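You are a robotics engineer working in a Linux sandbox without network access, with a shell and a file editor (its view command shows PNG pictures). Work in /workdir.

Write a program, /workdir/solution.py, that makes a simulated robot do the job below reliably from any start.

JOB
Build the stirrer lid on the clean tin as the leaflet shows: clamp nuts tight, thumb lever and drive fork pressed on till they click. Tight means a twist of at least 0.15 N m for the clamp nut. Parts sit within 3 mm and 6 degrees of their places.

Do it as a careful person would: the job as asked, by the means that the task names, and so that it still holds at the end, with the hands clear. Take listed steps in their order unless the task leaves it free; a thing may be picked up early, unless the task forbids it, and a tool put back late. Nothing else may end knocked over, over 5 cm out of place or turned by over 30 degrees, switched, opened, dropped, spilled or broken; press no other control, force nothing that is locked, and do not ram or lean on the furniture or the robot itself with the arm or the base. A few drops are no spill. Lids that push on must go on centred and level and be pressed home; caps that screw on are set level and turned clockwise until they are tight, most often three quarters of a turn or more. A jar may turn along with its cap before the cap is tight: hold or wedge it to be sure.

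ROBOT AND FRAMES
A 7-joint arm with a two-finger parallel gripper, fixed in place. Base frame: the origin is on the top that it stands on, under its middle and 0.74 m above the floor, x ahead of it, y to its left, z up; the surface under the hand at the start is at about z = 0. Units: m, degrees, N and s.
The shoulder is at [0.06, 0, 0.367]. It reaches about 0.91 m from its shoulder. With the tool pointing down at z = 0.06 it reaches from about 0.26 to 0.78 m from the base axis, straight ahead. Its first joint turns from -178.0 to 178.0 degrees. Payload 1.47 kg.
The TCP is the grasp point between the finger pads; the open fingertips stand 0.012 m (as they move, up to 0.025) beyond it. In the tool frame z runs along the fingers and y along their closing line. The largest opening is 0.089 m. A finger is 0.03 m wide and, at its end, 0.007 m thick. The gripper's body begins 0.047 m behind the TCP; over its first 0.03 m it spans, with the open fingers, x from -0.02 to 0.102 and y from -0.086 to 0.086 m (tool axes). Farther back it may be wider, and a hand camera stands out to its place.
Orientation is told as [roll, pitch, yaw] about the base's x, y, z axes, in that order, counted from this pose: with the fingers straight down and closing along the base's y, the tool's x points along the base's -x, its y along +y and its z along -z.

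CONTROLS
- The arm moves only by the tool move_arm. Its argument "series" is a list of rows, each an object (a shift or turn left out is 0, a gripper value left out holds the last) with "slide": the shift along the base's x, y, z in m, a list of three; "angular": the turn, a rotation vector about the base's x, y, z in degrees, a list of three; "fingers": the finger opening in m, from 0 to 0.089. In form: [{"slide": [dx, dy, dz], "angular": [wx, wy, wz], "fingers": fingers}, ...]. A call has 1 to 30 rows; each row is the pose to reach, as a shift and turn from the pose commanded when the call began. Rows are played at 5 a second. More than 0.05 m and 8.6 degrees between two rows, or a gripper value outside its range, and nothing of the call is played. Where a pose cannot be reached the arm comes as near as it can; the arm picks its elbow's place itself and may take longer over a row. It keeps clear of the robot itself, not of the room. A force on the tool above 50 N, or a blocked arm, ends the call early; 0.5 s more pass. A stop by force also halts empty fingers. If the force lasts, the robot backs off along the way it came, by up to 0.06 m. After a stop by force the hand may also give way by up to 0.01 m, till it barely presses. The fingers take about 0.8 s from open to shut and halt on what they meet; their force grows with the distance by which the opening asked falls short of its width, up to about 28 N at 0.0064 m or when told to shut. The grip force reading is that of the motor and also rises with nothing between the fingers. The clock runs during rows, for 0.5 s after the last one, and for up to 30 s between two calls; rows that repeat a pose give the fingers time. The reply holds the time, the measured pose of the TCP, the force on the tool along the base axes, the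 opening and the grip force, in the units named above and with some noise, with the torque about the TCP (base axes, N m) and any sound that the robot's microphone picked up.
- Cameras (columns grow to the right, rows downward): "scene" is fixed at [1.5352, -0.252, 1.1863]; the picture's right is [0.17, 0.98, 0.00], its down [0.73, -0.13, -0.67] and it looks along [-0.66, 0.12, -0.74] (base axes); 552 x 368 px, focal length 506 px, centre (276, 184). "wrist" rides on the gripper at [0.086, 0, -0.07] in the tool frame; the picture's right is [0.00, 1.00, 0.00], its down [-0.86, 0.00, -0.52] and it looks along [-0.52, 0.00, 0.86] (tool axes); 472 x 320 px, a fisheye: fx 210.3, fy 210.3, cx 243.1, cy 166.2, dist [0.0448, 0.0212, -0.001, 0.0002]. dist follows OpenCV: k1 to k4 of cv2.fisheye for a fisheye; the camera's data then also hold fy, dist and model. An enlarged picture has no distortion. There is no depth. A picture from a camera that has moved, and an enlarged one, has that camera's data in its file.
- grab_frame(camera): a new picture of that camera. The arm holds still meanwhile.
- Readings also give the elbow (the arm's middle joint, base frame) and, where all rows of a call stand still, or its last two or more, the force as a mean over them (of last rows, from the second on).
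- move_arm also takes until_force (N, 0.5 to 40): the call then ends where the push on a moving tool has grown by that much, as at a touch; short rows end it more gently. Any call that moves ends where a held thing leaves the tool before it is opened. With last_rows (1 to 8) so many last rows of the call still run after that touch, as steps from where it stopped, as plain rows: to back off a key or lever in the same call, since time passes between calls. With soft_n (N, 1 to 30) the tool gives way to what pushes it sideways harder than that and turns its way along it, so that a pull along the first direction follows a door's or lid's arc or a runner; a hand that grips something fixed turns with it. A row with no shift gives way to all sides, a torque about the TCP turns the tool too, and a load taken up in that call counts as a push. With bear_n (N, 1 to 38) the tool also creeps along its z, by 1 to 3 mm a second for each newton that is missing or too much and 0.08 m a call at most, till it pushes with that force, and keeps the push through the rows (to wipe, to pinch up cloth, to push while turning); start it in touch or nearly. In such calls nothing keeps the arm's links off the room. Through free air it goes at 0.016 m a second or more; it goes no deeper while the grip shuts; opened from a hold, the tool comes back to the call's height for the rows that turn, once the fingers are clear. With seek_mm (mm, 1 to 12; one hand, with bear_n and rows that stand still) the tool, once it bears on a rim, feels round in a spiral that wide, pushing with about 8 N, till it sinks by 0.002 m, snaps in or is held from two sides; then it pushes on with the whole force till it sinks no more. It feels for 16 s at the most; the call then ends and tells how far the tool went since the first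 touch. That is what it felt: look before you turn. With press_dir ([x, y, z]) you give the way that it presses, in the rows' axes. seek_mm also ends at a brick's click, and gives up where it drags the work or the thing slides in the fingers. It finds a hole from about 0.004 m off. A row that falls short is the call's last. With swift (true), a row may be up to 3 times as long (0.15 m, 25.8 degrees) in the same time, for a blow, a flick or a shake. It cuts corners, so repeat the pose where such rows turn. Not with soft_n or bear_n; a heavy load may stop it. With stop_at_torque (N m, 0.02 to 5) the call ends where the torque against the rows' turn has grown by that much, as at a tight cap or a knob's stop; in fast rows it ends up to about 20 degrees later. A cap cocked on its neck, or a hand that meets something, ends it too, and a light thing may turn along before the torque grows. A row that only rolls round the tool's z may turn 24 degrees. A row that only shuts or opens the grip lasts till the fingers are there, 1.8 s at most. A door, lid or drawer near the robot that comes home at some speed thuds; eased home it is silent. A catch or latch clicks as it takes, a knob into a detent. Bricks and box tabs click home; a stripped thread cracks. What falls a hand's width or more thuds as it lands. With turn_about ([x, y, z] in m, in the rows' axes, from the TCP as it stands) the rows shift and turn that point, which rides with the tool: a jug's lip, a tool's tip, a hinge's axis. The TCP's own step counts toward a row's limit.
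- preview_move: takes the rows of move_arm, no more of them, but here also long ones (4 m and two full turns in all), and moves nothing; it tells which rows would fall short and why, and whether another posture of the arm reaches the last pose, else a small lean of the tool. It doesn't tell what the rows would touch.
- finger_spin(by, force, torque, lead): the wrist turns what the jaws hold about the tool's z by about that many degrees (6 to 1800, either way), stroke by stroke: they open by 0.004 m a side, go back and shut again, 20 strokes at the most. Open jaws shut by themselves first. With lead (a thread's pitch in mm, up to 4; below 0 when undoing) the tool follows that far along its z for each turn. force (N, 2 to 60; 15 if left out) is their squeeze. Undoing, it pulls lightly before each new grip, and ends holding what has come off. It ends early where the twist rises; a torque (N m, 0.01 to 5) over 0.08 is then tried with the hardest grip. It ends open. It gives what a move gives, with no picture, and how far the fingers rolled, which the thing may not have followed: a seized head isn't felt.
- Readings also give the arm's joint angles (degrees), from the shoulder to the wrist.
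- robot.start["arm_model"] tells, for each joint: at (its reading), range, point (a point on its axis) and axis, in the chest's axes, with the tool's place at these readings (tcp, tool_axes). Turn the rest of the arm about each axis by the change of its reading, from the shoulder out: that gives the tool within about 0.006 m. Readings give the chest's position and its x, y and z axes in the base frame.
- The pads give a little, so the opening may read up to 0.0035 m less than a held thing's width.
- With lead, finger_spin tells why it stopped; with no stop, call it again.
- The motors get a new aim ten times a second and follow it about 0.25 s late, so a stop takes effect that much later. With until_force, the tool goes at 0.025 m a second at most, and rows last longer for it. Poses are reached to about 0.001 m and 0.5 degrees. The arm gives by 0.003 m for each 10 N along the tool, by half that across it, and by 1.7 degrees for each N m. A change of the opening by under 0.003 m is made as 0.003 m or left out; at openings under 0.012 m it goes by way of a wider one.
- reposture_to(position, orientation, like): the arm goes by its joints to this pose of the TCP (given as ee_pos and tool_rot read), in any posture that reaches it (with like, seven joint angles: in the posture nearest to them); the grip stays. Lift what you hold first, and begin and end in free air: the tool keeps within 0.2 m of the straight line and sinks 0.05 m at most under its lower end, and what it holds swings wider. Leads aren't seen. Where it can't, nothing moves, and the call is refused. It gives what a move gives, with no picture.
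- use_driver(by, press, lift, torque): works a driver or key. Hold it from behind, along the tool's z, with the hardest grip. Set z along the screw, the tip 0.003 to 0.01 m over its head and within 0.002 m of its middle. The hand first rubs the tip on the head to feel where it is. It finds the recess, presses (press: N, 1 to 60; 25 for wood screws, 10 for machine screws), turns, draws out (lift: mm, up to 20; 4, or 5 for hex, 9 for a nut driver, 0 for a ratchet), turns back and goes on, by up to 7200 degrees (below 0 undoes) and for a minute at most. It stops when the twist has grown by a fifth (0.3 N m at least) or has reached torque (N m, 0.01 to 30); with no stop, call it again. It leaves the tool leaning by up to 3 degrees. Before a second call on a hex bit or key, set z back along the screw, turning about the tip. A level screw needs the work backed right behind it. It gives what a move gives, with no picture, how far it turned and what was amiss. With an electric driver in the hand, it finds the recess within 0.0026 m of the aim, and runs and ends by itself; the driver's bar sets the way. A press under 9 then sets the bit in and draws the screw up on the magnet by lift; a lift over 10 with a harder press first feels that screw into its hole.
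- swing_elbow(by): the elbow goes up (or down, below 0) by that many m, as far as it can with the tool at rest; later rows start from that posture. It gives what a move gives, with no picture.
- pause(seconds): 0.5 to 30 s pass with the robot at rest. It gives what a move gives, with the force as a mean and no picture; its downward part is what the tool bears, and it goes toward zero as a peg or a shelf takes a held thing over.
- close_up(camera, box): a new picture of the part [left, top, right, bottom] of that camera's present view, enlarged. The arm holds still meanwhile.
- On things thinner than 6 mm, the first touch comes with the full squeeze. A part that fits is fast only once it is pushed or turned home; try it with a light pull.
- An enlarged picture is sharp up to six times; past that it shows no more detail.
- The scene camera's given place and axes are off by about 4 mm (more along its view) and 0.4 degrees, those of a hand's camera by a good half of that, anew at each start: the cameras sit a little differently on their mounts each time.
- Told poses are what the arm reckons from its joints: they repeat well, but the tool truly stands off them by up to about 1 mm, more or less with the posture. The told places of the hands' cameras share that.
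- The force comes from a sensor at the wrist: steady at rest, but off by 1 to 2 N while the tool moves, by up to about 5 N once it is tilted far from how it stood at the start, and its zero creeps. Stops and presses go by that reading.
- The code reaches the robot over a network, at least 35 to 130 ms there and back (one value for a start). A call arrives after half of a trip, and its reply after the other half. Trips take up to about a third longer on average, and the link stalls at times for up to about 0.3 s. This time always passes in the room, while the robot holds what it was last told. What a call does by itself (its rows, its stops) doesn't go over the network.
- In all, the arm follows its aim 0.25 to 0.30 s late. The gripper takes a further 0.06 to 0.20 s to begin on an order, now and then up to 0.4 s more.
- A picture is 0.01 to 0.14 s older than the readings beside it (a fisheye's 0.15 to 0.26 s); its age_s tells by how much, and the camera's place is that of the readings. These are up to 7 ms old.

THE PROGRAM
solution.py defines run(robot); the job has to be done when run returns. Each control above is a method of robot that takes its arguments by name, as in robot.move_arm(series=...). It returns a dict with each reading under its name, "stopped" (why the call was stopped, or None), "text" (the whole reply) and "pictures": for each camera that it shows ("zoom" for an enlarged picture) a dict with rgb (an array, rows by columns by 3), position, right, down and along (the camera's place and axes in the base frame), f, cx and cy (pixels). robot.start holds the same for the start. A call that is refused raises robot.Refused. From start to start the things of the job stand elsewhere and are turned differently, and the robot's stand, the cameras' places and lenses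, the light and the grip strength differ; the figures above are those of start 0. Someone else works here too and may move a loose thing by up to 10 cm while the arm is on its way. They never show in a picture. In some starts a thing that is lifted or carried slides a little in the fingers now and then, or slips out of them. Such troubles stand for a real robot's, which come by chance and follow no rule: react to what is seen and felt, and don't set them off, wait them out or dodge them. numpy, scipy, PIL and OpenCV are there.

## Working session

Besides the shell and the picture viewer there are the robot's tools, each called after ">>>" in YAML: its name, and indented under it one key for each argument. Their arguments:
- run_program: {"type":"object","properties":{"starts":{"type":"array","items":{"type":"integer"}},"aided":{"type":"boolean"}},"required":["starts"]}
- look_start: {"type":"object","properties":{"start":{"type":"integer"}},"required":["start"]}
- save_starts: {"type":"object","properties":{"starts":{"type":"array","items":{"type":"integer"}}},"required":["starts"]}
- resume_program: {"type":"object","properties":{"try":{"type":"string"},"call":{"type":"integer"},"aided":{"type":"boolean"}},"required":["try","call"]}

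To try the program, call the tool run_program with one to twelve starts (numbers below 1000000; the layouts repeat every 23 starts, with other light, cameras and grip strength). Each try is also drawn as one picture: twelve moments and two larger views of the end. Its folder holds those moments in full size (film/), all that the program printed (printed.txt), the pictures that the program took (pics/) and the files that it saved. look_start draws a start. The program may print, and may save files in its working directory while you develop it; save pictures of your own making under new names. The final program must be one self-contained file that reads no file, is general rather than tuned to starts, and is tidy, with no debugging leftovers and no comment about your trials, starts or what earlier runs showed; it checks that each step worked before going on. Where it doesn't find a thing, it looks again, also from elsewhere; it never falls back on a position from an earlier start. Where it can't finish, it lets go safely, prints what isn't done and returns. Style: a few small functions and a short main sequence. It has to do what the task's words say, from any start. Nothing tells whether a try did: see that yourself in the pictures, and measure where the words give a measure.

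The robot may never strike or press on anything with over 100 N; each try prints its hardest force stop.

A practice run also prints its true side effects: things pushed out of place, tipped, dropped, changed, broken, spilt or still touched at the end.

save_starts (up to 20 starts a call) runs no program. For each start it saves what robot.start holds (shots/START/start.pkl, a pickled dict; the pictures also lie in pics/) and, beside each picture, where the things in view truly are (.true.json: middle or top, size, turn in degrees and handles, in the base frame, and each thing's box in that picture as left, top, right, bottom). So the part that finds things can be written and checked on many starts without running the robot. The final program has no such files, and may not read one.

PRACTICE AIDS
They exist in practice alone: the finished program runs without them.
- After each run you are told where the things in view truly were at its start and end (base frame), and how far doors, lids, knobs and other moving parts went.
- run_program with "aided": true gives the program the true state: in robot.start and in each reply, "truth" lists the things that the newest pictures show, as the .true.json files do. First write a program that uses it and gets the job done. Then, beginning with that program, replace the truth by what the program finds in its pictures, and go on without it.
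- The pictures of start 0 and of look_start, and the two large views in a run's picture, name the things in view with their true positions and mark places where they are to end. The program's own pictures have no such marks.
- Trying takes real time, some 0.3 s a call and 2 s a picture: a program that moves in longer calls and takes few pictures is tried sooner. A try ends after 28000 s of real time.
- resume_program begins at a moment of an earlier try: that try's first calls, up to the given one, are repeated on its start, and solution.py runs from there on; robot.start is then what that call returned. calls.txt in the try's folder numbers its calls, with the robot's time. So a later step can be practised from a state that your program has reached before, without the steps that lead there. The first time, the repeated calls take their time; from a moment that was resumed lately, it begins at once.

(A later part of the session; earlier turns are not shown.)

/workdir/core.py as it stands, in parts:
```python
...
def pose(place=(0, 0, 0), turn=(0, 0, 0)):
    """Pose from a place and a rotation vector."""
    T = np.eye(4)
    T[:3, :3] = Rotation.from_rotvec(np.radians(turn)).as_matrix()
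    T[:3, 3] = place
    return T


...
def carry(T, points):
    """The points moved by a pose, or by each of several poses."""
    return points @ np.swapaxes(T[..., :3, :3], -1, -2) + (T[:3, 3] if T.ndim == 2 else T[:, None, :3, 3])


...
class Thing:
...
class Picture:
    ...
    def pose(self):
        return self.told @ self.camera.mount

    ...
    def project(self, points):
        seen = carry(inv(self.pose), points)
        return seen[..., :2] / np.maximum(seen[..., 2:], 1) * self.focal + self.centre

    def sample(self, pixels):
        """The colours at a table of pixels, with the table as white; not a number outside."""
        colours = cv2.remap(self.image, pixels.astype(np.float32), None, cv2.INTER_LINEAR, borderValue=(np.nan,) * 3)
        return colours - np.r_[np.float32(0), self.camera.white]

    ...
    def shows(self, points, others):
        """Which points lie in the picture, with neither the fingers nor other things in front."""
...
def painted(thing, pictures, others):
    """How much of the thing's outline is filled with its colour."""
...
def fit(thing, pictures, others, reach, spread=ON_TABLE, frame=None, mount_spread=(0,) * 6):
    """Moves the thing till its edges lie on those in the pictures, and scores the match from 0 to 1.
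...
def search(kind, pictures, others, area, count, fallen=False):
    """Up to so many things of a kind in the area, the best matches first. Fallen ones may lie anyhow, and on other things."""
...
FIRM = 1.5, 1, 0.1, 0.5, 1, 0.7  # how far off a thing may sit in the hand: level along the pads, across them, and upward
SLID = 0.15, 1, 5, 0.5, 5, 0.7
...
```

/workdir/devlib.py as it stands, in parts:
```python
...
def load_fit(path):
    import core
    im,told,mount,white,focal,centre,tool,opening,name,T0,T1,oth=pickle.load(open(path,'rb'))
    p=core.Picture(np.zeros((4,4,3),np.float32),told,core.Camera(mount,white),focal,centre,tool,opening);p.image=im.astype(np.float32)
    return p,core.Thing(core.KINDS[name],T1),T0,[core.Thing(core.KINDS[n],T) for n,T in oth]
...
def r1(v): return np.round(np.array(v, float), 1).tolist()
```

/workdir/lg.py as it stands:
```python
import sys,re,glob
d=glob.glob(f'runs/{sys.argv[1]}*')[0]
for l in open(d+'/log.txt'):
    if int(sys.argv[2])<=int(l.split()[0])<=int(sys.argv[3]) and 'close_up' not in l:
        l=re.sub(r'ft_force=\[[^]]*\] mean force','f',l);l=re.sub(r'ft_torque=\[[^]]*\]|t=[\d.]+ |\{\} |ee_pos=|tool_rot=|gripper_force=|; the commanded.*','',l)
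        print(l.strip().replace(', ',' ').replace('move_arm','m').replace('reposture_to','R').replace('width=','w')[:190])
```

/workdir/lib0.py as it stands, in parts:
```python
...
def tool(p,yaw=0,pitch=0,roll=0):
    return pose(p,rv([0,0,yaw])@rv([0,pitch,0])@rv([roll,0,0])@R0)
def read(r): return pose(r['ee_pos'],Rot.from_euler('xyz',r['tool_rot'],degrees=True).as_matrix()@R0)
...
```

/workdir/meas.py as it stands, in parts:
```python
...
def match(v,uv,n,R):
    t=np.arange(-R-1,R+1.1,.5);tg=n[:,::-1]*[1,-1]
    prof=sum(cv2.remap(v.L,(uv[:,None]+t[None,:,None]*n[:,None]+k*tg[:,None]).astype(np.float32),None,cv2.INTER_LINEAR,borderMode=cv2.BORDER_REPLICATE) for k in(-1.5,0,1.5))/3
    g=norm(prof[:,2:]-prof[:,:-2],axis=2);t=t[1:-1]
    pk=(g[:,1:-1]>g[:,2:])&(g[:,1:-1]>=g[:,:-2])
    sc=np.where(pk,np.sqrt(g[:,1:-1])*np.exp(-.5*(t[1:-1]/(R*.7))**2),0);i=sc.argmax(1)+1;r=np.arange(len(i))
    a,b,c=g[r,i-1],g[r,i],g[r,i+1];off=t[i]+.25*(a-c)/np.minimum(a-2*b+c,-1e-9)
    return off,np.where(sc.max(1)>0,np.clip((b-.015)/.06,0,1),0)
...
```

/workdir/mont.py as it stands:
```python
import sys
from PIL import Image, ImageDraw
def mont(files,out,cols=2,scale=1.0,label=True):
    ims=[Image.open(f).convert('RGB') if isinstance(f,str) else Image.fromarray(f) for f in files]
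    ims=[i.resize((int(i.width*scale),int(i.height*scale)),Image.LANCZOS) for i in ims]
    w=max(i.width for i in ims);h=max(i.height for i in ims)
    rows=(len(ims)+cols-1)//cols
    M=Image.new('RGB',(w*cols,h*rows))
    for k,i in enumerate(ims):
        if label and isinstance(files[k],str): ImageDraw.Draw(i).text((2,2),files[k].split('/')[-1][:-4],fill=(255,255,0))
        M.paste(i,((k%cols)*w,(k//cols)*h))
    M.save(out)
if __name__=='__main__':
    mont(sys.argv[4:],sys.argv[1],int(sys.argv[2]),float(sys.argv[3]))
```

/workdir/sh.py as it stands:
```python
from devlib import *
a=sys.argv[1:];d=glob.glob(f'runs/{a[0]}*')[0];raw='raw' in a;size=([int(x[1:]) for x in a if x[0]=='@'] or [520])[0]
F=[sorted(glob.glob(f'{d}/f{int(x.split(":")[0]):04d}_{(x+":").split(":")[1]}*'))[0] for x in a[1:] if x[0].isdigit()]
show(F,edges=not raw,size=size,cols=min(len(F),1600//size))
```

```bash
cd /workdir; awk -F'[][]' '$2>=1120 && $2<=1330' runs/025_start1/detail.txt | grep -v WATCH | cut -c1-170
```

```text
[1121]   lid [-1.7, 0.6, -0.1, 0.0, 0.0, 1.1] 0.55
[1121] INSPECT spring [0.6, -0.9, 0.6] [2.9, 1.5, 0.0] 0.57
[1121]   fit seal n2 s0.72 d[0.2, 0.8, 0.1] r[2.8, 0.3, 0.1] at[496.0, -1.1, 165.5]
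[1121] DONE 12 spring 3954s [-0.1, 1.1, 0.6, 0.0, 0.0, 150.0]
[1121] STEP 13 lever
[1121]   plan lever [716.1, -241.0, 5.3] c2.4 w18 t0/0 to[473.7, 19.5, 169.4] at[-26.3, 0.0, 23.2]
[1122]   grip 26.0 -> 26.0 0.0N f[0.4, 0.5, 1.2]
[1127]   fit lever n1 s0.56 d[-0.5, 1.1, 0.2] r[0.0, -0.0, -0.0] at[715.6, -239.9, 5.5]
[1130]   fit lever n2 s0.62 d[-0.0, -0.2, 0.2] r[0.0, -0.0, 0.0] at[715.6, -240.1, 5.7]
[1132]   line 5 left[-0.1, 0.1, -0.3] f[0.3, 0.3, 1.4] w26.0  
[1133]   grip 0.0 -> 17.9 27.9N f[0.4, 0.3, 1.4]
[1135]   fit lever n1 s0.66 d[-0.5, -0.4, -0.8] r[-0.0, 1.8, -0.1] at[715.9, -240.8, 4.7] hand
[1144]   fit lid n1 s0.40 d[-0.0, -0.5, -0.0] r[-0.0, 0.0, 0.2] at[476.5, 16.1, 151.8]
[1144]    slid [-0.3, 0.7, -4.8, 0.0, -4.1, 0.2] 0.65
[1144] SLID [-0.3, 0.7, -4.8, 0.0, -4.1, 0.2] 0.65
[1144]   fit lever n1 s0.65 d[-0.2, 0.1, 0.0] r[-0.0, -0.0, 0.1] at[433.3, 22.9, 206.2] hand
[1147]   fit lid n2 s0.48 d[0.0, 0.4, 0.0] r[0.0, -0.0, -0.7] at[476.5, 16.5, 151.8]
[1147]    slid [0.1, -0.1, 1.5, -0.0, 1.0, -0.0] 0.68
[1147]   fit lever n1 s0.65 d[0.2, -0.1, -0.3] r[-0.0, 0.7, 0.1] at[451.5, 41.3, 208.6] hand
[1150]   fit lid n3 s0.50 d[0.1, -0.0, 0.0] r[-0.0, -0.0, -0.1] at[476.6, 16.5, 151.8]
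[1150]    slid [-0.0, 0.1, 0.3, -0.0, 0.8, 0.2] 0.68
[1150]   fit lever n1 s0.66 d[-0.6, 0.2, -0.1] r[-0.0, 0.3, 0.1] at[452.3, 41.2, 193.5] hand
[1152]   line 4 left[0.1, -0.2, 6.0] f[0.0, 0.6, 1.8] w17.9 stopped in row 10: the force o 
[1152] height 1.9
[1153] STOP 
[1153] felt 1.8 [3.7, 0.3]
[1154]   grip 25.0 -> 24.9 0.0N f[0.1, 0.3, 1.7]
[1155] SOUND {'heard': 'thud'}
[1155]   line  left[-1.6, -1.1, -2.1] f[0.0, 0.6, 1.6] w24.9  
[1156]   line  left[-0.4, -0.1, -0.8] f[0.5, 0.2, 1.4] w24.9  
[1162]   lid [-0.7, -0.9, -0.0, -0.0, -0.0, 0.0] 0.53
[1162] INSPECT lever [1.1, 0.0, 0.7] [0.5, -1.1, -2.1] 0.3
[1168]   lid [-0.1, -0.1, -0.0, 0.0, -0.0, 0.1] 0.56
[1168] INSPECT lever [0.9, -1.1, -1.8] [0.1, -0.2, -0.5] 0.33
[1168]   fit seal n2 s0.69 d[-1.0, -0.4, 0.2] r[0.5, 1.3, 0.1] at[496.2, -1.3, 165.6]
[1169]   grip 0.0 -> 0.0 23.1N f[0.1, 0.1, 1.5]
[1172]   line 4 left[0.1, -0.1, 0.2] f[-0.4, 0.1, 3.1] w0.0 stopped in row 14: the force o 
[1173]   line  left[0.2, -0.0, 1.9] f[-1.6, -0.2, 6.4] w0.0  
[1173] push [0.2, -0.1, -2.9] [-2.2, -0.4, 4.8]
[1174]   line  left[0.5, -0.0, 3.9] f[-2.0, -0.1, 9.8] w0.0  
[1174] push [0.2, -0.1, -2.9] [-2.6, -0.3, 8.1]
[1175]   line  left[0.8, -0.0, 5.9] f[-4.1, -0.2, 14.1] w0.0  
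[1175] push [0.2, -0.1, -2.9] [-4.7, -0.4, 12.5]
[1176]   line  left[1.3, 0.0, 7.9] f[-6.4, -0.3, 18.6] w0.0  
[1176] push [0.2, -0.1, -2.9] [-7.0, -0.6, 17.0]
[1177]   line  left[2.0, 0.0, 9.9] f[-6.4, -0.2, 21.7] w0.0  
[1177] push [0.1, -0.1, -2.9] [-7.1, -0.4, 20.1]
[1178]   line  left[2.7, 0.0, 11.9] f[-6.7, 0.0, 24.9] w0.0  
[1178] push [0.1, -0.1, -2.9] [-7.3, -0.2, 23.3]
[1179]   line  left[3.4, 0.0, 13.8] f[-6.7, -1.5, 28.0] w0.0  
[1179] push [0.0, -0.1, -3.0] [-7.3, -1.7, 26.4]
[1180]   line  left[4.1, 0.2, 15.8] f[-8.8, -1.6, 32.4] w0.0  
[1180] push [0.0, -0.1, -3.0] [-9.4, -1.8, 30.8]
[1181]   line  left[5.0, 0.3, 17.8] f[-9.3, 0.3, 35.8] w0.0  
[1181] push [-0.1, -0.1, -3.0] [-9.9, 0.0, 34.2]
[1182]   line  left[5.8, 0.3, 19.8] f[-9.2, -1.3, 39.1] w0.0  
[1182] push [-0.2, -0.1, -3.0] [-9.8, -1.6, 37.5]
[1183]   line  left[6.8, 0.4, 21.8] f[-9.2, -1.2, 42.4] w0.0  
[1183] push [-0.2, -0.1, -3.0] [-9.9, -1.5, 40.8]
[1188]   line 4 left[-0.1, -0.2, 0.2] f[0.5, 0.5, 2.1] w0.0  
[1189]   line  left[0.0, -0.3, 2.1] f[-1.5, 0.2, 6.8] w0.0  
[1189] push [0.0, -0.2, -2.9] [-2.3, 0.0, 5.3]
[1190]   line  left[0.4, -0.4, 4.1] f[-3.6, -1.6, 11.2] w0.0  
[1190] push [0.1, -0.2, -2.9] [-4.4, -1.8, 9.7]
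[1191]   line  left[0.7, -0.3, 6.1] f[-3.8, -1.5, 14.4] w0.0  
[1191] push [0.0, -0.2, -2.9] [-4.6, -1.7, 12.9]
[1192]   line  left[1.2, -0.1, 8.1] f[-6.0, -1.6, 18.7] w0.0  
[1192] push [0.0, -0.2, -2.9] [-6.8, -1.9, 17.3]
[1193]   line  left[1.8, -0.0, 10.1] f[-6.1, -1.5, 22.0] w0.0  
[1193] push [-0.1, -0.2, -2.9] [-6.9, -1.7, 20.5]
[1194]   line  left[2.5, 0.1, 12.1] f[-6.3, -1.3, 25.1] w0.0  
[1194] push [-0.1, -0.2, -2.9] [-7.1, -1.5, 23.7]
[1195]   line  left[3.2, 0.2, 14.0] f[-8.5, -1.4, 29.5] w0.0  
[1195] push [-0.1, -0.2, -3.0] [-9.3, -1.6, 28.1]
[1196]   line  left[4.0, 0.3, 16.0] f[-8.7, -1.2, 32.8] w0.0  
[1196] push [-0.2, -0.2, -3.0] [-9.6, -1.4, 31.3]
[1197]   line  left[4.9, 0.4, 18.0] f[-9.1, -1.1, 36.2] w0.0  
[1197] push [-0.2, -0.2, -3.0] [-9.9, -1.3, 34.7]
[1198]   line  left[5.7, 0.5, 20.0] f[-9.2, -0.9, 39.4] w0.0  
[1198] push [-0.3, -0.2, -3.0] [-10.0, -1.2, 38.0]
[1199]   line  left[6.6, 0.5, 22.0] f[-9.2, -0.8, 42.8] w0.0  
[1199] push [-0.4, -0.2, -3.0] [-10.1, -1.0, 41.4]
[1201] SETBACK the lever does not click
[1201]   plan lever [453.1, 41.7, 175.1] c0.6 w18 t13/13 to[475.0, 19.4, 169.3] at[-25.9, 0.0, 17.3]
[1202]   grip 26.0 -> 26.0 0.0N f[0.7, 0.1, 1.3]
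[1206]   fit lever n1 s0.56 d[0.4, -0.5, 0.1] r[0.0, 0.0, 0.3] at[453.4, 41.2, 175.2]
[1207]   line  left[-0.6, 0.3, 0.5] f[0.4, 0.2, 1.7] w26.0  
[1209]   fit lever n2 s0.55 d[0.0, 0.0, -0.1] r[0.0, 0.0, 0.0] at[453.5, 41.2, 175.1]
[1210]   line  left[0.5, 0.0, -0.7] f[0.7, 0.3, 1.7] w26.0  
[1211]   line 5 left[0.3, 0.1, 0.1] f[0.6, 0.2, 1.7] w26.0  
[1212]   grip 0.0 -> 8.1 28.4N f[-0.1, 1.5, 1.7]
[1213]   grip 26.0 -> 25.5 0.0N f[0.4, 0.6, 1.5]
[1213] SETBACK the lever was missed by the grip
[1214]   line  left[-0.2, -0.5, 0.6] f[0.4, 0.3, 1.9] w25.5  
[1229]   search lever []
[1237]   line  left[-0.4, 0.0, -0.5] f[0.6, 0.4, 1.7] w25.5  
[1249]   line  left[-0.2, -0.5, -0.3] f[0.7, 0.1, 1.6] w25.5  
[1255]   line  left[-0.2, -0.5, -0.4] f[0.7, 0.1, 1.6] w25.5  
[1259]   search lever [(0.61, [268.8, 154.0, 5.8], [-0.0, 0.0, 1.0])]
[1273]   search lever [(0.69, [268.5, 153.9, 5.7], [0.0, 0.0, 1.0])]
[1273]   plan lever [268.5, 153.9, 5.7] c2.5 w18 t-20/-20 to[475.0, 19.4, 169.3] at[-21.4, 0.0, 35.0]
[1278]   fit lever n1 s0.81 d[-0.3, 0.0, 0.1] r[-0.0, -0.0, 0.1] at[268.2, 154.0, 5.8]
[1279]   line  left[0.5, -0.3, 0.6] f[0.5, 0.2, 1.3] w25.5  
[1281]   fit lever n2 s0.88 d[0.1, -0.1, 0.2] r[-0.0, -0.0, -0.0] at[268.3, 153.9, 6.0]
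[1282]   line  left[-1.3, -0.0, -1.0] f[0.6, 0.3, 1.3] w25.5  
[1283]   line 5 left[0.6, 0.1, 0.8] f[0.5, -0.0, 1.4] w25.5  
[1284]   grip 0.0 -> 17.9 27.5N f[0.5, -0.0, 1.4]
[1286]   fit lever n1 s0.76 d[-1.0, 0.5, -0.2] r[0.0, 0.5, -0.1] at[268.9, 152.7, 6.4] hand
[1295]   fit lid n1 s0.45 d[-0.6, -0.4, 0.0] r[0.0, -0.0, 0.4] at[477.3, 16.2, 151.7]
[1295]    slid [0.0, -0.2, 0.4, -0.0, -0.1, 0.1] 0.71
[1295]   fit lever n1 s0.71 d[0.6, -0.1, 0.1] r[-0.0, -0.2, 0.1] at[435.3, 24.8, 209.2] hand
[1298]   fit lid n2 s0.55 d[0.2, -0.1, -0.1] r[-0.0, -0.0, 0.0] at[477.5, 16.1, 151.6]
[1298]    slid [-0.0, 0.1, -0.5, 0.0, -0.2, 0.1] 0.72
[1298]   fit lever n1 s0.72 d[-0.8, 0.2, -0.0] r[-0.0, 0.0, 0.1] at[452.8, 40.6, 208.8] hand
[1299]   line  left[-0.2, 0.5, -0.7] f[0.6, 0.1, 1.2] w17.9  
[1301]   fit lid n3 s0.57 d[0.0, 0.1, -0.0] r[-0.0, -0.0, 0.1] at[477.5, 16.2, 151.6]
[1301]    slid [0.0, -0.1, 0.3, -0.0, 0.0, -0.1] 0.72
[1301]   fit lever n1 s0.73 d[0.6, -0.1, 0.1] r[0.0, -0.1, -0.0] at[451.9, 42.0, 193.5] hand
[1302]   line  left[0.1, -0.6, 0.5] f[0.5, 0.3, 1.3] w17.9  
[1303]   line 4 left[0.7, 0.3, 5.4] f[0.5, 0.1, 1.8] w17.9 stopped in row 11: the force o 
[1303] height 1.4
[1304] STOP 
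[1304] felt 0.9 [0.6, 1.1]
[1305]   grip 25.0 -> 24.9 0.1N f[0.9, 0.2, 1.6]
[1306]   line  left[-1.3, -0.8, -4.0] f[0.3, 0.2, 1.4] w24.9  
[1313]   lid [1.1, 1.3, -0.1, -0.0, 0.0, -0.2] 0.52
[1313] INSPECT lever [-0.3, -0.5, 1.8] [0.4, 0.6, 1.3] 0.69
[1313]   fit seal n2 s0.68 d[0.7, -0.5, 0.3] r[-1.5, 1.2, -0.0] at[495.1, -2.0, 165.9]
[1314]   grip 0.0 -> 0.0 22.8N f[0.1, -0.0, 1.5]
[1316]   line  left[-0.4, 0.3, -0.5] f[0.6, 0.4, 1.3] w0.0  
[1317]   line 4 left[1.1, -0.1, 5.1] f[0.5, 0.3, 2.0] w0.0 stopped in row 14: the force o 
[1318]   line  left[-0.0, -0.1, 1.9] f[1.0, 0.5, 5.0] w0.0  
[1318] push [0.8, -0.2, 2.0] [0.4, 0.2, 3.6]
[1319]   line  left[0.5, -0.2, 3.9] f[-0.5, 0.4, 9.0] w0.0  
[1319] push [1.2, -0.2, 2.0] [-1.1, 0.0, 7.6]
[1320]   line  left[1.4, -0.2, 5.9] f[-1.3, 0.6, 12.5] w0.0  
[1320] push [1.7, -0.2, 2.0] [-1.9, 0.2, 11.2]
[1321]   line  left[2.1, -0.2, 7.9] f[-3.5, 0.4, 16.8] w0.0  
[1321] push [1.8, -0.1, 2.0] [-4.1, 0.1, 15.5]
[1322]   line  left[2.9, -0.1, 9.8] f[-3.4, -1.0, 20.0] w0.0  
[1322] push [1.7, 0.0, 1.9] [-4.0, -1.4, 18.7]
[1323]   line  left[3.7, -0.0, 11.8] f[-3.5, 0.7, 23.2] w0.0  
[1323] push [1.7, -0.1, 1.9] [-4.1, 0.3, 21.9]
[1324]   line  left[4.4, 0.0, 13.7] f[-3.3, -0.6, 26.3] w0.0  
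[1324] push [1.6, 0.0, 1.8] [-3.9, -0.9, 25.0]
[1325] SOUND {'heard': 'snap'}
[1325]   line  left[4.7, 0.1, 14.8] f[-4.3, 0.9, 28.7] w0.0  
[1325] push [1.1, 0.0, 0.9] [-4.9, 0.6, 27.4]
[1327]   line  left[-0.7, -0.3, 0.1] f[0.3, 0.4, 1.6] w0.0  
```

```bash
cd /workdir; python3 lg.py 025_start1 1144 1156; ./py sh.py 025_start1 1144:lever 1147:lever 1150:lever 1168 1298:lever 1301:lever @520
```

```text
1145 m rows=5 [469.0 24.1 236.9] [-0.1 2.2 135.1] f=[0.44 0.46 1.29]  w17.9 27.8
1148 m rows=4 [469.5 24.2 221.7] [0.2 1.7 134.1] f=[0.28 0.32 1.41]  w17.9 27.6
1151 m rows=3 [469.5 24.6 215.3] [-0.2 1.3 134.1] f=[0.4 0.39 1.23]  w17.9 28.1
1152 m {'until_force': 4} rows=15 [469.3 24.3 206.6] [-0.2 1.3 134.1] ft_force=[0.0 0.6 1.8]  w17.9 28.0 STOP stopped in row 10: the force on the tool changed by as much as was asked
1153 m {'bear_n': 6 'seek_mm': 4 'press_dir': [0 0 -1]} rows=2 [466.0 26.8 206.4] [-0.3 1.6 135.3] f=[-0.69 0.65 7.36]  w17.9 27.3
1154 m rows=1 [465.7 26.8 206.3] [-0.3 1.6 135.3] f=[0.12 0.31 1.72]  w24.9 0.0
1155 m rows=6 [464.4 25.7 234.3] [0.1 1.3 134.0] f=[0.03 0.65 1.61]  w24.9 0.1
1156 m rows=3 [464.0 25.6 238.8] [0.2 1.3 134.0] f=[0.51 0.21 1.45]  w24.9 0.1Traceback (most recent call last):
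  File "/workdir/sh.py", line 3, in <module>
    F=[sorted(glob.glob(f'{d}/f{int(x.split(":")[0]):04d}_{(x+":").split(":")[1]}*'))[0] for x in a[1:] if x[0].isdigit()]
       ~~~~~~~~~~~~~~~~~~~~~~~~~~~~~~~~~~~~~~~~~~~~~~~~~~~~~~~~~~~~~~~~~~~~~~~~~~~~~~^^^
IndexError: list index out of range
```

View /workdir/tmp/a.png

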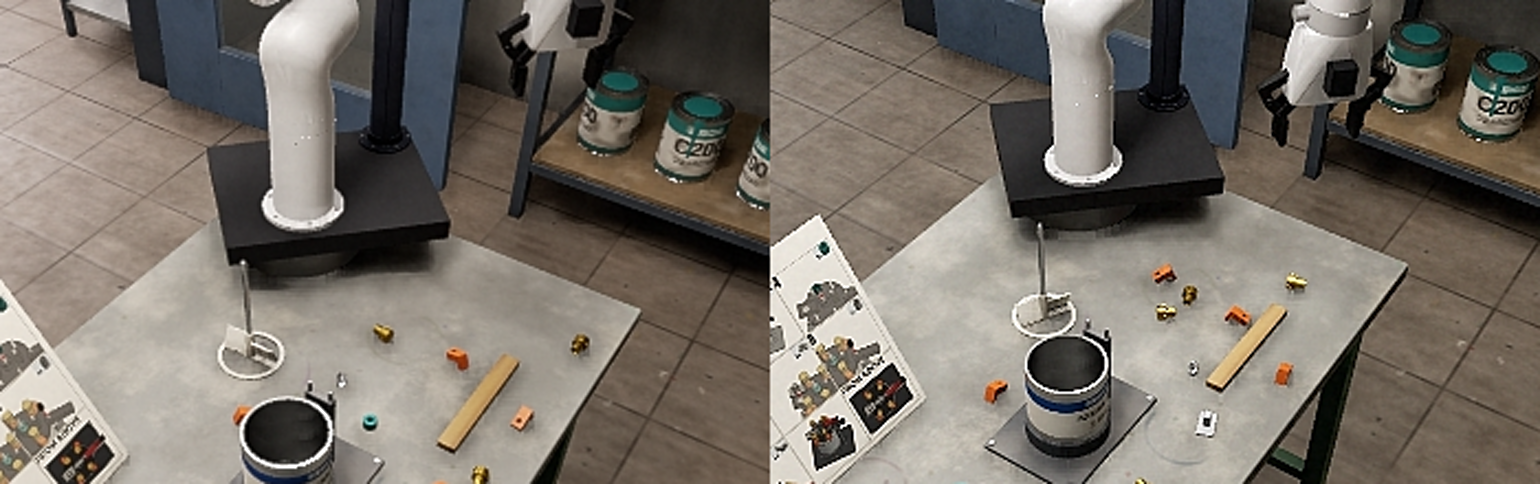

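```bash
cd /workdir; ./py sh.py 025_start1 1135:lever 1144:lever 1147:lever 1150:lever 1168 1301:lever @520 || ls runs/025_start1 | grep "f11[3-7]"
```

```text
f1168_seal.pklTraceback (most recent call last):
  File "/workdir/sh.py", line 3, in <module>
    F=[sorted(glob.glob(f'{d}/f{int(x.split(":")[0]):04d}_{(x+":").split(":")[1]}*'))[0] for x in a[1:] if x[0].isdigit()]
       ~~~~~~~~~~~~~~~~~~~~~~~~~~~~~~~~~~~~~~~~~~~~~~~~~~~~~~~~~~~~~~~~~~~~~~~~~~~~~~^^^
IndexError: list index out of range
```

View /workdir/tmp/a.png

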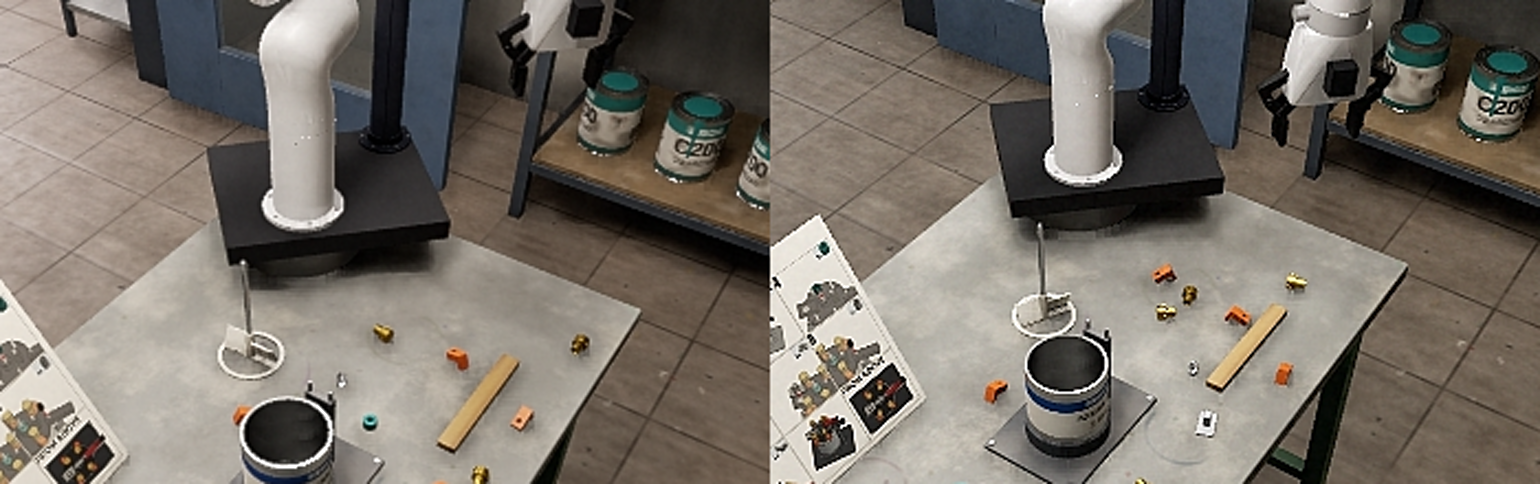

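```bash
cd /workdir; rm tmp/a.png; for s in 1 7 8 10 11 23 27 28 29; do echo $s $(ls runs/025_start$s | grep -c "^f") $(du -sh runs/025_start$s | cut -f1); done; ls runs/025_start1 | grep "^f" | tr '\n' ' '; df -h /workdir | tail -1; du -sh runs
```

```text
1 77 98M
7 64 82M
8 61 83M
10 62 81M
11 61 81M
23 86 99M
27 122 141M
28 0 2.4M
29 110 131M
f0121_nut.pkl f0123_nut.pkl f0199_seal.pkl f0201_seal.pkl f0205_seal.pkl f0282_clamp.pkl f0284_clamp.pkl f0289_clamp.pkl f0320_seal.pkl f0324_clamp.pkl f0339_clamp.pkl f0341_clamp.pkl f0346_clamp.pkl f0378_seal.pkl f0384_clamp.pkl f0386_clamp.pkl f0391_clamp.pkl f0423_seal.pkl f0427_clamp.pkl f0429_clamp.pkl f0434_clamp.pkl f0465_seal.pkl f0470_nut.pkl f0472_nut.pkl f0476_nut.pkl f0484_nut.pkl f0495_nut.pkl f0497_nut.pkl f0581_seal.pkl f0586_nut.pkl f0588_nut.pkl f0593_nut.pkl f0600_nut.pkl f0610_nut.pkl f0612_nut.pkl f0616_nut.pkl f0623_nut.pkl f0634_nut.pkl f0636_nut.pkl f0672_seal.pkl f0721_seal.pkl f0739_nut.pkl f0741_nut.pkl f0762_nut.pkl f0764_nut.pkl f0768_nut.pkl f0775_nut.pkl f0785_nut.pkl f0787_nut.pkl f0823_seal.pkl f0892_nut.pkl f0894_nut.pkl f0917_nut.pkl f0919_nut.pkl f0923_nut.pkl f0930_nut.pkl f0941_nut.pkl f0943_nut.pkl f0977_seal.pkl f1032_slide.pkl f1035_slide.pkl f1072_seal.pkl f1077_spring.pkl f1079_spring.pkl f1084_spring.pkl f1086_spring.pkl f1090_spring.pkl f1121_seal.pkl f1127_lever.pkl f1168_seal.pkl f1206_lever.pkl f1278_lever.pkl f1281_lever.pkl f1313_seal.pkl f1364_fork.pkl f1406_seal.pkl f1422_seal.pkl /dev/vda        252G  6.7G   75G   9% /
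5.2G	runs
```

```bash
cd /workdir; ./py sh.py 025_start1 1121:seal 1168:seal 1206:lever @520
```

```text
(no output)
```

View /workdir/tmp/a.png

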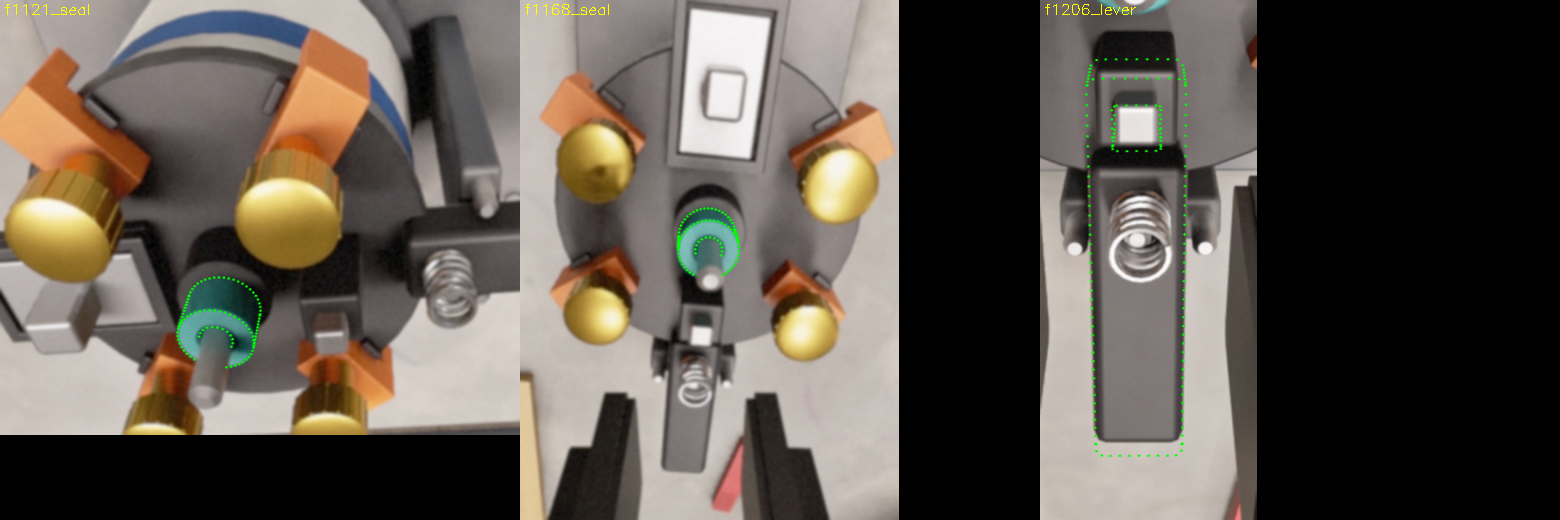

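```bash
cd /workdir; cat > tmp/ins.py <<'E'
import re,glob,sys
for d in sorted(glob.glob('runs/02[2-5]_start*')):
    try: L=open(d+'/detail.txt').read().split('\n')
    except: continue
    st=None;ev=[];out=[]
    for l in L:
        m=re.match(r'\[(\d+)\]\s+(.*)',l)
        if not m: continue
        t=m[2]
        if t.startswith('STEP'): st=t.split()[2];ev=[]
        if t.startswith('grip 0.0'): ev=[]
        if t.startswith('SLID'):
            v=eval(t[5:t.index(']')+1]);ev.append(f'S{v[2]}/{v[4]}')
        if t.startswith('height'): ev.append('h'+t.split()[1])
        if t.startswith('felt'): ev.append('f'+t[5:].replace(' ',''))
        if (t.startswith('INSPECT') or t.startswith('SETBACK')) and ev:
            if any(e[0] in 'Sf' for e in ev) and any(e[0]=='h' for e in ev):
                r=re.match(r'INSPECT \w+ \[.*?, .*?, (.*?)\] \[.*\] (.*)',t)
                out.append(f"{m[1]} {st} {' '.join(ev)} -> "+(f'z{r[1]} s{r[2]}' if r else t[8:40]))
            ev=[]
    print(d[5:],'\n   '.join(['']+out))
E
python3 tmp/ins.py
```

```text
022_start0 
   735 nut h1.3 f1.4[-1.5,1.3] -> nut [-1.0, 1.4, 6.6, 0.3, 0.9, 0
   1002 nut h3.5 f0.7[-1.4,2.4] -> nut [-0.3, 0.7, 6.9, 0.6, 0.1, 0
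022_start1 
   301 clamp h22.8 f-0.2[-0.2,0.7] -> clamp [-0.5, 0.8, 0.4, 1.3, -0.2
022_start2 
023_start0 
   432 clamp h2.2 f1.7[0.5,3.4] -> z1.2 s0.78
   994 slide S0.1/3.9 h0.3 -> z0.3 s0.74
   1037 spring h8.7 f-0.4[-2.6,-2.7] -> z0.9 s0.72
   1079 lever h7.4 f-0.1[0.8,-0.8] -> z1.3 s0.74
023_start2 
   175 lid S-1.7/1.0 h-1.3 -> z-0.0 s0.68
   305 clamp h1.5 f1.3[2.5,1.3] -> z0.8 s0.8
   349 clamp h1.6 f1.3[-2.5,1.9] -> z1.0 s0.83
   1200 fork S0.1/4.2 S0.4/-4.9 h-0.3 -> z-0.3 s0.58
023_start3 
   172 lid h6.1 f3.2[-2.4,0.9] h3.2 f0.3[-5.6,-0.5] -> z-0.1 s0.56
   299 clamp h1.5 f1.2[0.7,1.4] -> z-0.0 s0.72
   343 clamp h2.0 f2.0[-2.8,2.0] -> z0.9 s0.76
   386 clamp h22.6 f0.8[-1.4,0.2] -> z1.3 s0.79
   428 clamp h1.6 f1.0[-1.2,1.2] -> z1.0 s0.81
   495 nut S-2.0/-0.3 h0.5 -> z6.0 s0.62
   814 nut h1.5 f1.0[1.9,-0.8] -> z6.7 s0.63
   940 nut h1.4 f1.0[0.4,0.3] -> z7.9 s0.66
   1110 lever S-4.1/4.3 S3.6/-4.6 h6.9 f-0.4[-1.8,0.5] -> z1.0 s0.71
   1178 fork S-1.8/4.9 S0.3/-5.5 S-0.5/5.0 h-1.5 -> z0.3 s0.5
023_start4 
   434 clamp S-1.0/4.3 h11.1 f2.9[-0.3,1.5] h2.8 f1.4[1.1,3.4] -> z0.8 s0.8
   634 nut h3.8 f0.4[0.9,1.4] -> z7.1 s0.75
   1011 slide S0.2/-3.2 h1.4 f0.2[-1.2,0.8] -> z-0.0 s0.78
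   1053 spring S0.2/-9.8 h11.0 f-0.0[-1.7,-1.3] -> z2.0 s0.69
023_start5 
   170 lid S0.0/1.2 h3.8 f-1.1[-2.5,-1.1] -> z-0.6 s0.46
   208 seal S-1.0/-6.9 h3.3 f-2.3[-1.4,-0.7] -> z29.9 s0.65
   304 clamp h2.4 f2.5[-0.4,2.8] -> z0.4 s0.56
   349 clamp S-8.4/-7.4 S3.9/0.5 S-8.5/-9.5 h17.3 f8.7[-1.6,-3.7] h8.4 f-7.9[-0.6,-2.4] -> z4.9 s0.57
   406 clamp S3.1/11.1 S-2.8/-8.6 S-8.5/-10.2 h19.6 f-2.9[-1.7,-4.1] -> z0.1 s0.7
   514 clamp h23.5 f0.9[3.7,1.7] -> z0.8 s0.66
   708 nut h5.7 f0.8[-3.4,0.8] -> z10.9 s0.5
   1042 nut h3.5 f-0.4[1.5,0.8] -> z10.8 s0.49
   1095 nut S-1.2/4.6 h2.5 f2.0[-0.8,-0.1] -> z8.5 s0.5
   1213 slide S-1.8/-0.2 h2.1 f-2.7[-4.6,-2.0] -> z-0.6 s0.44
   1267 slide S-1.7/3.3 S3.9/0.4 S-3.5/-2.0 h7.8 f2.5[0.5,-1.4] -> z3.4 s0.62
   1313 slide S0.1/5.8 S3.8/4.2 S-3.5/-7.4 h7.7 f2.7[-2.5,1.7] h2.7 f2.6[-0.3,2.9] -> the slide does not go in
   1370 slide S-0.1/-5.9 h2.3 f1.8[-2.0,0.9] -> z3.3 s0.52
   1419 spring h10.9 f-0.0[2.8,-0.7] -> z-0.3 s0.59
   1471 spring S-3.6/-14.5 S0.9/-9.5 S1.2/10.2 h6.7 f-2.3[-2.2,2.3] -> z-0.4 s0.6
   1507 lever S-13.0/7.3 S4.6/0.0 S3.4/-7.5 h2.9 f2.7[-0.9,0.3] -> the lever does not go in
   1565 lever S1.0/9.2 S-0.8/-6.5 h2.8 f0.9[2.0,1.4] -> z4.4 s0.47
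   1660 fork h10.6 f0.3[4.3,-2.7] -> z-0.3 s0.49
023_start6 
   496 nut h3.5 f-0.1[1.2,1.3] -> z6.5 s0.67
024_start7 
025_start1 
   534 nut h2.9 f-0.5[0.3,2.3] -> z5.3 s0.61
   672 nut h1.5 f-0.3[1.5,-2.4] -> z6.4 s0.62
   823 nut h2.9 f-0.2[-0.9,0.7] -> z5.6 s0.63
   1072 slide S1.7/-4.0 h2.1 f0.1[-1.6,1.7] -> z-0.0 s0.62
   1121 spring S-0.8/-11.0 h11.9 f0.8[0.4,-2.6] -> z0.6 s0.57
   1162 lever S-4.8/-4.1 h1.9 f1.8[3.7,0.3] -> z0.7 s0.3
   1313 lever h1.4 f0.9[0.6,1.1] -> z1.8 s0.69
   1406 fork S-0.8/-12.0 S0.7/10.9 h-0.8 -> z-0.3 s0.5
025_start10 
   429 clamp h22.5 f-0.4[-0.1,-2.0] -> z-0.6 s0.8
   970 slide h5.6 f-0.2[-0.7,1.2] -> z-0.4 s0.64
   1012 spring S2.8/2.5 h3.4 f2.4[-0.6,1.4] -> z0.9 s0.72
   1058 lever h7.5 f-0.2[-1.2,0.4] -> z1.5 s0.77
   1126 fork S-2.8/1.6 S0.7/-5.0 h-2.0 -> z-0.2 s0.58
025_start11 
   383 clamp h21.8 f0.4[0.5,-0.2] -> z0.2 s0.84
   885 nut h2.9 f-0.6[-0.9,-1.6] -> z6.7 s0.7
   991 slide S1.9/2.3 h4.8 f0.5[1.1,-4.7] -> z0.5 s0.69
   1080 lever h7.1 f-0.3[1.6,0.9] -> z1.7 s0.77
   1175 fork S-0.1/3.1 S-0.1/-3.5 h-0.8 -> z0.2 s0.57
025_start23 
   358 seal S2.0/0.8 h-0.5 -> z32.3 s0.85
   486 clamp h3.8 f1.1[1.2,0.9] -> z0.3 s0.76
   5931 slide S-0.3/-3.9 S0.1/6.5 h5.8 f0.7[1.0,0.2] -> z0.6 s0.76
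   6214 lever S-1.9/4.8 h5.5 f-3.2[1.1,-0.6] -> z0.9 s0.59
   6290 lever S-2.3/5.2 S-2.8/8.1 S-0.7/-2.3 h1.9 f-6.4[-0.0,0.5] -> z1.2 s0.53
   6365 lever S-2.4/6.3 h6.6 f-2.0[2.2,-1.7] -> z1.5 s0.48
   6439 lever S0.3/-5.8 h-1.6 -> z0.8 s0.76
   6571 lever S-2.5/-8.4 h5.5 f-3.2[-1.3,-0.4] -> z1.2 s0.73
025_start25 
025_start26 
025_start27 
   1557 nut h2.4 f-1.0[1.8,2.1] -> z6.2 s0.71
   1674 slide S0.1/4.8 S0.2/-5.7 h0.1 -> z1.3 s0.74
   1744 spring S-7.0/-8.4 S-2.1/-3.7 h3.2 f-6.6[-6.7,-7.0] -> z-6.8 s0.59
025_start28 
025_start29 
   174 lid S1.0/-1.2 S-0.9/1.5 h0.3 -> z-0.4 s0.63
   365 clamp S-2.1/-0.2 h-0.6 -> z-0.1 s0.8
   437 clamp h1.6 f1.5[1.9,-1.2] -> z-0.1 s0.82
   714 clamp h1.3 f1.2[3.5,1.6] -> z0.2 s0.83
   2869 spring S0.4/8.2 S0.1/-10.4 h2.1 f2.1[-1.3,3.4] -> z0.9 s0.69
025_start7 
   325 clamp h21.4 f-1.1[0.8,-0.7] -> z0.1 s0.77
   368 clamp h22.2 f0.1[0.3,0.0] -> z0.3 s0.78
   413 clamp h21.2 f-0.5[-0.5,-0.9] -> z0.4 s0.81
   631 nut h4.5 f-0.6[0.3,-1.9] -> z6.5 s0.68
   773 nut h2.6 f-0.5[-1.6,1.7] -> z6.1 s0.67
   911 nut h1.9 f-1.5[-2.5,0.6] -> z6.5 s0.75
   1005 slide h3.9 f-1.2[-2.3,1.8] -> z-0.4 s0.71
   1048 spring h8.8 f-0.3[-0.9,0.1] -> z0.9 s0.81
025_start8 
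   371 clamp h22.2 f0.9[-1.8,-0.4] -> z-0.1 s0.8
   414 clamp h21.5 f0.6[-0.9,0.2] -> z-0.1 s0.82
   527 nut h2.5 f-1.1[1.8,2.8] -> z5.7 s0.66
   894 nut h2.6 f-1.1[2.1,1.6] -> z6.1 s0.72
   986 slide h3.4 f-1.4[2.7,0.9] -> z1.7 s0.63
025_start9 
```

```bash
cd /workdir; cat > tmp/sl.py <<'E'
import re,glob,os,sys
from devlib import *
from core import *
n=0;gains=[]
for d in sorted(glob.glob('runs/02[3-5]_start*')):
    if d.endswith('023_start5') or not os.path.exists(d+'/detail.txt'): continue
    L=open(d+'/detail.txt').read().split('\n')
    for i,l in enumerate(L):
        m=re.match(r'\[(\d+)\] SLID (\[.*\]) (.*)',l)
        if not m: continue
        name=L[i+1].split()[2];f=f'{d}/f{int(m[1]):04d}_{name}.pkl'
        if not os.path.exists(f): continue
        p,t,T0,oth=load_fit(f);ch=eval(m[2]);tool=p.tool
        pinch=pose(carry(tool,Z*18),Z*np.degrees(np.arctan2(-tool[0,1],tool[1,1])))
        T=pinch@inv(pose(ch[:3],ch[3:]))@inv(pinch)@T0
        a=Thing(t.kind,T);s=fit(a,[p],oth,3,FIRM,pinch);c=inv(pinch)@a.pose@inv(T)@pinch
        b=Thing(t.kind,T0);s2=fit(b,[p],oth,3,FIRM,pinch)
        print(d[5:],m[1],name,'dz',ch[2],'sw',ch[4],'firm %.2f slid %s refit %.2f gain %.2f'%(s,m[3],s2,float(m[3])-s),'firm dx',r1(c[0,3]))
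E
./py tmp/sl.py
```

```text
023_start0 461 nut dz -3.7 sw 0.9 firm 0.55 slid 0.71 refit 0.71 gain 0.16 firm dx 0.3
023_start0 716 nut dz -3.1 sw 13.0 firm 0.68 slid 0.72 refit 0.73 gain 0.04 firm dx 0.5
023_start0 983 slide dz 0.1 sw 3.9 firm 0.66 slid 0.68 refit 0.68 gain 0.02 firm dx 0.0
023_start2 151 lid dz -1.7 sw 1.0 firm 0.68 slid 0.67 refit 0.69 gain -0.01 firm dx -0.8
023_start2 1183 fork dz 0.1 sw 4.2 firm 0.65 slid 0.67 refit 0.67 gain 0.02 firm dx 0.5
023_start2 1188 fork dz 0.4 sw -4.9 firm 0.66 slid 0.69 refit 0.69 gain 0.03 firm dx -1.2
023_start3 474 nut dz -2.0 sw -0.3 firm 0.51 slid 0.67 refit 0.68 gain 0.16 firm dx -0.8
023_start3 562 nut dz -3.6 sw 2.1 firm 0.48 slid 0.72 refit 0.72 gain 0.24 firm dx 0.6
023_start3 766 nut dz -2.7 sw 2.8 firm 0.65 slid 0.73 refit 0.71 gain 0.08 firm dx 0.9
023_start3 891 nut dz -2.1 sw 0.5 firm 0.60 slid 0.71 refit 0.71 gain 0.11 firm dx 0.8
023_start3 1092 lever dz -4.1 sw 4.3 firm 0.70 slid 0.68 refit 0.68 gain -0.02 firm dx -1.1
023_start3 1098 lever dz 3.6 sw -4.6 firm 0.70 slid 0.7 refit 0.71 gain 0.00 firm dx 0.2
023_start3 1154 fork dz -1.8 sw 4.9 firm 0.56 slid 0.59 refit 0.59 gain 0.03 firm dx 1.4
023_start3 1159 fork dz 0.3 sw -5.5 firm 0.59 slid 0.59 refit 0.59 gain 0.00 firm dx 0.1
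023_start3 1164 fork dz -0.5 sw 5.0 firm 0.62 slid 0.62 refit 0.62 gain 0.00 firm dx 0.2
023_start4 414 clamp dz -1.0 sw 4.3 firm 0.66 slid 0.66 refit 0.58 gain -0.00 firm dx -1.4
023_start4 585 nut dz -3.0 sw -0.1 firm 0.64 slid 0.75 refit 0.75 gain 0.11 firm dx 0.7
023_start4 994 slide dz 0.2 sw -3.2 firm 0.65 slid 0.69 refit 0.72 gain 0.04 firm dx 0.2
023_start4 1031 spring dz 0.2 sw -9.8 firm 0.76 slid 0.8 refit 0.72 gain 0.04 firm dx 0.2
023_start4 1133 fork dz -2.0 sw -0.1 firm 0.53 slid 0.59 refit 0.58 gain 0.06 firm dx 0.4
025_start11 447 nut dz -1.7 sw 4.7 firm 0.73 slid 0.71 refit 0.70 gain -0.02 firm dx 1.5
025_start11 564 nut dz -0.4 sw 6.3 firm 0.69 slid 0.7 refit 0.68 gain 0.01 firm dx 1.1
025_start11 838 nut dz 0.4 sw 7.4 firm 0.58 slid 0.6 refit 0.61 gain 0.02 firm dx 0.8
025_start23 2313 nut dz -1.5 sw 5.6 firm 0.71 slid 0.7 refit 0.70 gain -0.01 firm dx 1.1
025_start23 2456 nut dz -2.3 sw 1.0 firm 0.65 slid 0.75 refit 0.72 gain 0.10 firm dx 0.7
025_start27 713 clamp dz 3.1 sw 0.6 firm 0.67 slid 0.76 refit 0.76 gain 0.09 firm dx 1.1
025_start27 858 nut dz -2.0 sw 7.1 firm 0.69 slid 0.67 refit 0.67 gain -0.02 firm dx 1.1
025_start27 1414 nut dz -1.8 sw -1.7 firm 0.57 slid 0.73 refit 0.72 gain 0.16 firm dx -0.4
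025_start29 946 nut dz -2.6 sw 0.4 firm 0.63 slid 0.71 refit 0.71 gain 0.08 firm dx -0.1
025_start29 2822 spring dz -0.3 sw 9.6 firm 0.71 slid 0.75 refit 0.75 gain 0.04 firm dx 0.4
025_start8 477 nut dz -2.1 sw 1.5 firm 0.66 slid 0.71 refit 0.70 gain 0.05 firm dx 0.7
025_start8 591 nut dz -3.7 sw 3.1 firm 0.52 slid 0.7 refit 0.70 gain 0.18 firm dx -0.1
025_start8 706 nut dz 0.8 sw 6.8 firm 0.67 slid 0.71 refit 0.69 gain 0.04 firm dx 0.8
```

```bash
cd /workdir; cat > tmp/pt.py <<'E'
import re,glob,os,sys,collections
from devlib import *
from core import *
R=collections.defaultdict(list)
for f in sorted(glob.glob('runs/02[3-5]_start*/f*.pkl')):
    if '023_start5' in f: continue
    try:p,t,T0,oth=load_fit(f)
    except Exception as e: continue
    R[t.kind.name].append((round(float(painted(t,[p],oth)),2),f[5:-4]))
for k,v in R.items():
    v.sort();print(k,len(v),np.percentile([a for a,_ in v],[5,25,50]).round(2),v[:5])
E
./py tmp/pt.py
```

```text
paddle 30 [0.98 0.99 0.99] [(0.98, '023_start2/f0098_paddle'), (0.98, '023_start2/f0103_paddle'), (0.98, '023_start2/f0108_paddle'), (0.99, '023_start0/f0077_paddle'), (0.99, '023_start0/f0082_paddle')]
jig 30 [0.5  0.89 0.98] [(0.5, '023_start2/f0151_jig'), (0.5, '023_start2/f0156_jig'), (0.5, '023_start2/f0161_jig'), (0.5, '023_start6/f0156_jig'), (0.5, '023_start6/f0161_jig')]
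lid 207 [0.83 0.93 0.96] [(0.5, '023_start0/f1123_lid'), (0.5, '023_start0/f1128_lid'), (0.5, '023_start0/f1133_lid'), (0.5, '023_start2/f1178_lid'), (0.5, '023_start2/f1183_lid')]
seal 243 [0.83 0.96 0.99] [(0.61, '025_start29/f0214_seal'), (0.7, '025_start29/f0185_seal'), (0.74, '023_start0/f0185_seal'), (0.74, '023_start0/f1165_seal'), (0.75, '025_start23/f0257_seal')]
clamp 279 [0.04 0.36 0.68] [(0.01, '025_start27/f0737_clamp'), (0.01, '025_start27/f0742_clamp'), (0.01, '025_start29/f0645_clamp'), (0.02, '025_start11/f0263_clamp'), (0.02, '025_start29/f0335_clamp')]
nut 476 [0.6  0.77 0.89] [(0.01, '023_start6/f0710_nut'), (0.01, '025_start10/f0548_nut'), (0.34, '023_start0/f0825_nut'), (0.4, '023_start4/f0472_nut'), (0.42, '023_start6/f0668_nut')]
slide 48 [0.99 0.99 0.99] [(0.99, '023_start0/f0957_slide'), (0.99, '023_start0/f0959_slide'), (0.99, '023_start0/f0964_slide'), (0.99, '023_start0/f0973_slide'), (0.99, '023_start0/f0978_slide')]
spring 71 [0.97 0.98 0.99] [(0.92, '023_start4/f1041_spring'), (0.94, '023_start4/f1036_spring'), (0.97, '023_start0/f1002_spring'), (0.97, '025_start23/f5936_spring'), (0.97, '025_start29/f2837_spring')]
lever 40 [0.89 0.97 0.98] [(0.01, '025_start1/f1206_lever'), (0.88, '025_start23/f6180_lever'), (0.89, '025_start23/f6256_lever'), (0.92, '023_start2/f1049_lever'), (0.94, '023_start0/f1052_lever')]
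fork 44 [0.98 0.99 0.99] [(0.97, '023_start0/f1133_fork'), (0.97, '023_start2/f1188_fork'), (0.98, '023_start0/f1123_fork'), (0.98, '023_start0/f1128_fork'), (0.98, '023_start2/f1119_fork')]
```

```bash
cd /workdir; cat > tmp/pt2.py <<'E'
import re,glob,os,sys,collections
from devlib import *
from core import *
R=collections.defaultdict(list)
for f in sorted(glob.glob('runs/02[3-5]_start*/f*.pkl')):
    if '023_start5' in f or not re.search('clamp|nut|lever|seal',f): continue
    p,t,T0,oth=load_fit(f)
    core=carry(t.pose,t.kind.shape.core);core=core[p.shows(core,oth)]
    if len(core)<5: continue
    c=p.sample(p.project(core)[None])[0];m=np.nanmedian(c,0)
    R[t.kind.name].append(((np.degrees(np.arctan2(m[2],m[1]))+90)%360-90,np.hypot(m[1],m[2]),m[0],f[5:-4]))
for k,v in R.items():
    v.sort();a=np.array([x[:3] for x in v]);print(k,len(v),'hue',np.percentile(a[:,0],[0,1,5,25,50,75,95,99,100]).round(),'str',np.percentile(a[:,1],[0,1,5,50,95]).round(2))
    if k=='clamp': print([(round(h),round(s,2),round(b,1),f) for h,s,b,f in v[:3]+v[-4:]])
E
./py tmp/pt2.py; ./py sh.py 025_start27 737 742 @400; cp tmp/a.png tmp/b.png; ./py sh.py 025_start10 548 @400;  cp tmp/a.png tmp/c.png; ./py sh.py 023_start6 710 @400; python3 -c "
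import cv2,numpy as np
cv2.imwrite('tmp/a.png',np.hstack([cv2.imread(f'tmp/{x}.png') for x in 'bca']))"
```

```text
seal 243 hue [171. 173. 175. 178. 179. 180. 181. 182. 192.] str [0.28 0.42 0.55 0.81 0.95]
clamp 279 hue [-16.   3.  11.  22.  36.  43.  50.  52.  54.] str [0.2  0.35 0.48 0.93 1.21]
[(-16, np.float32(0.2), np.float32(2.7), '025_start27/f0742_clamp'), (-8, np.float32(0.3), np.float32(2.8), '025_start29/f0645_clamp'), (-1, np.float32(0.63), np.float32(2.9), '025_start29/f0579_clamp'), (52, np.float32(1.19), np.float32(4.3), '023_start6/f0352_clamp'), (52, np.float32(1.15), np.float32(4.5), '025_start7/f0374_clamp'), (53, np.float32(1.13), np.float32(4.6), '023_start2/f0354_clamp'), (54, np.float32(1.14), np.float32(4.5), '025_start11/f0344_clamp')]
nut 476 hue [ 43.  60.  68.  73.  75.  76.  84.  87. 233.] str [0.01 0.52 0.66 1.01 1.2 ]
lever 40 hue [-65. -41.  -4.  -2.  -1.  -0.   1.   1.   1.] str [0.03 0.23 0.7  1.04 1.28]
```

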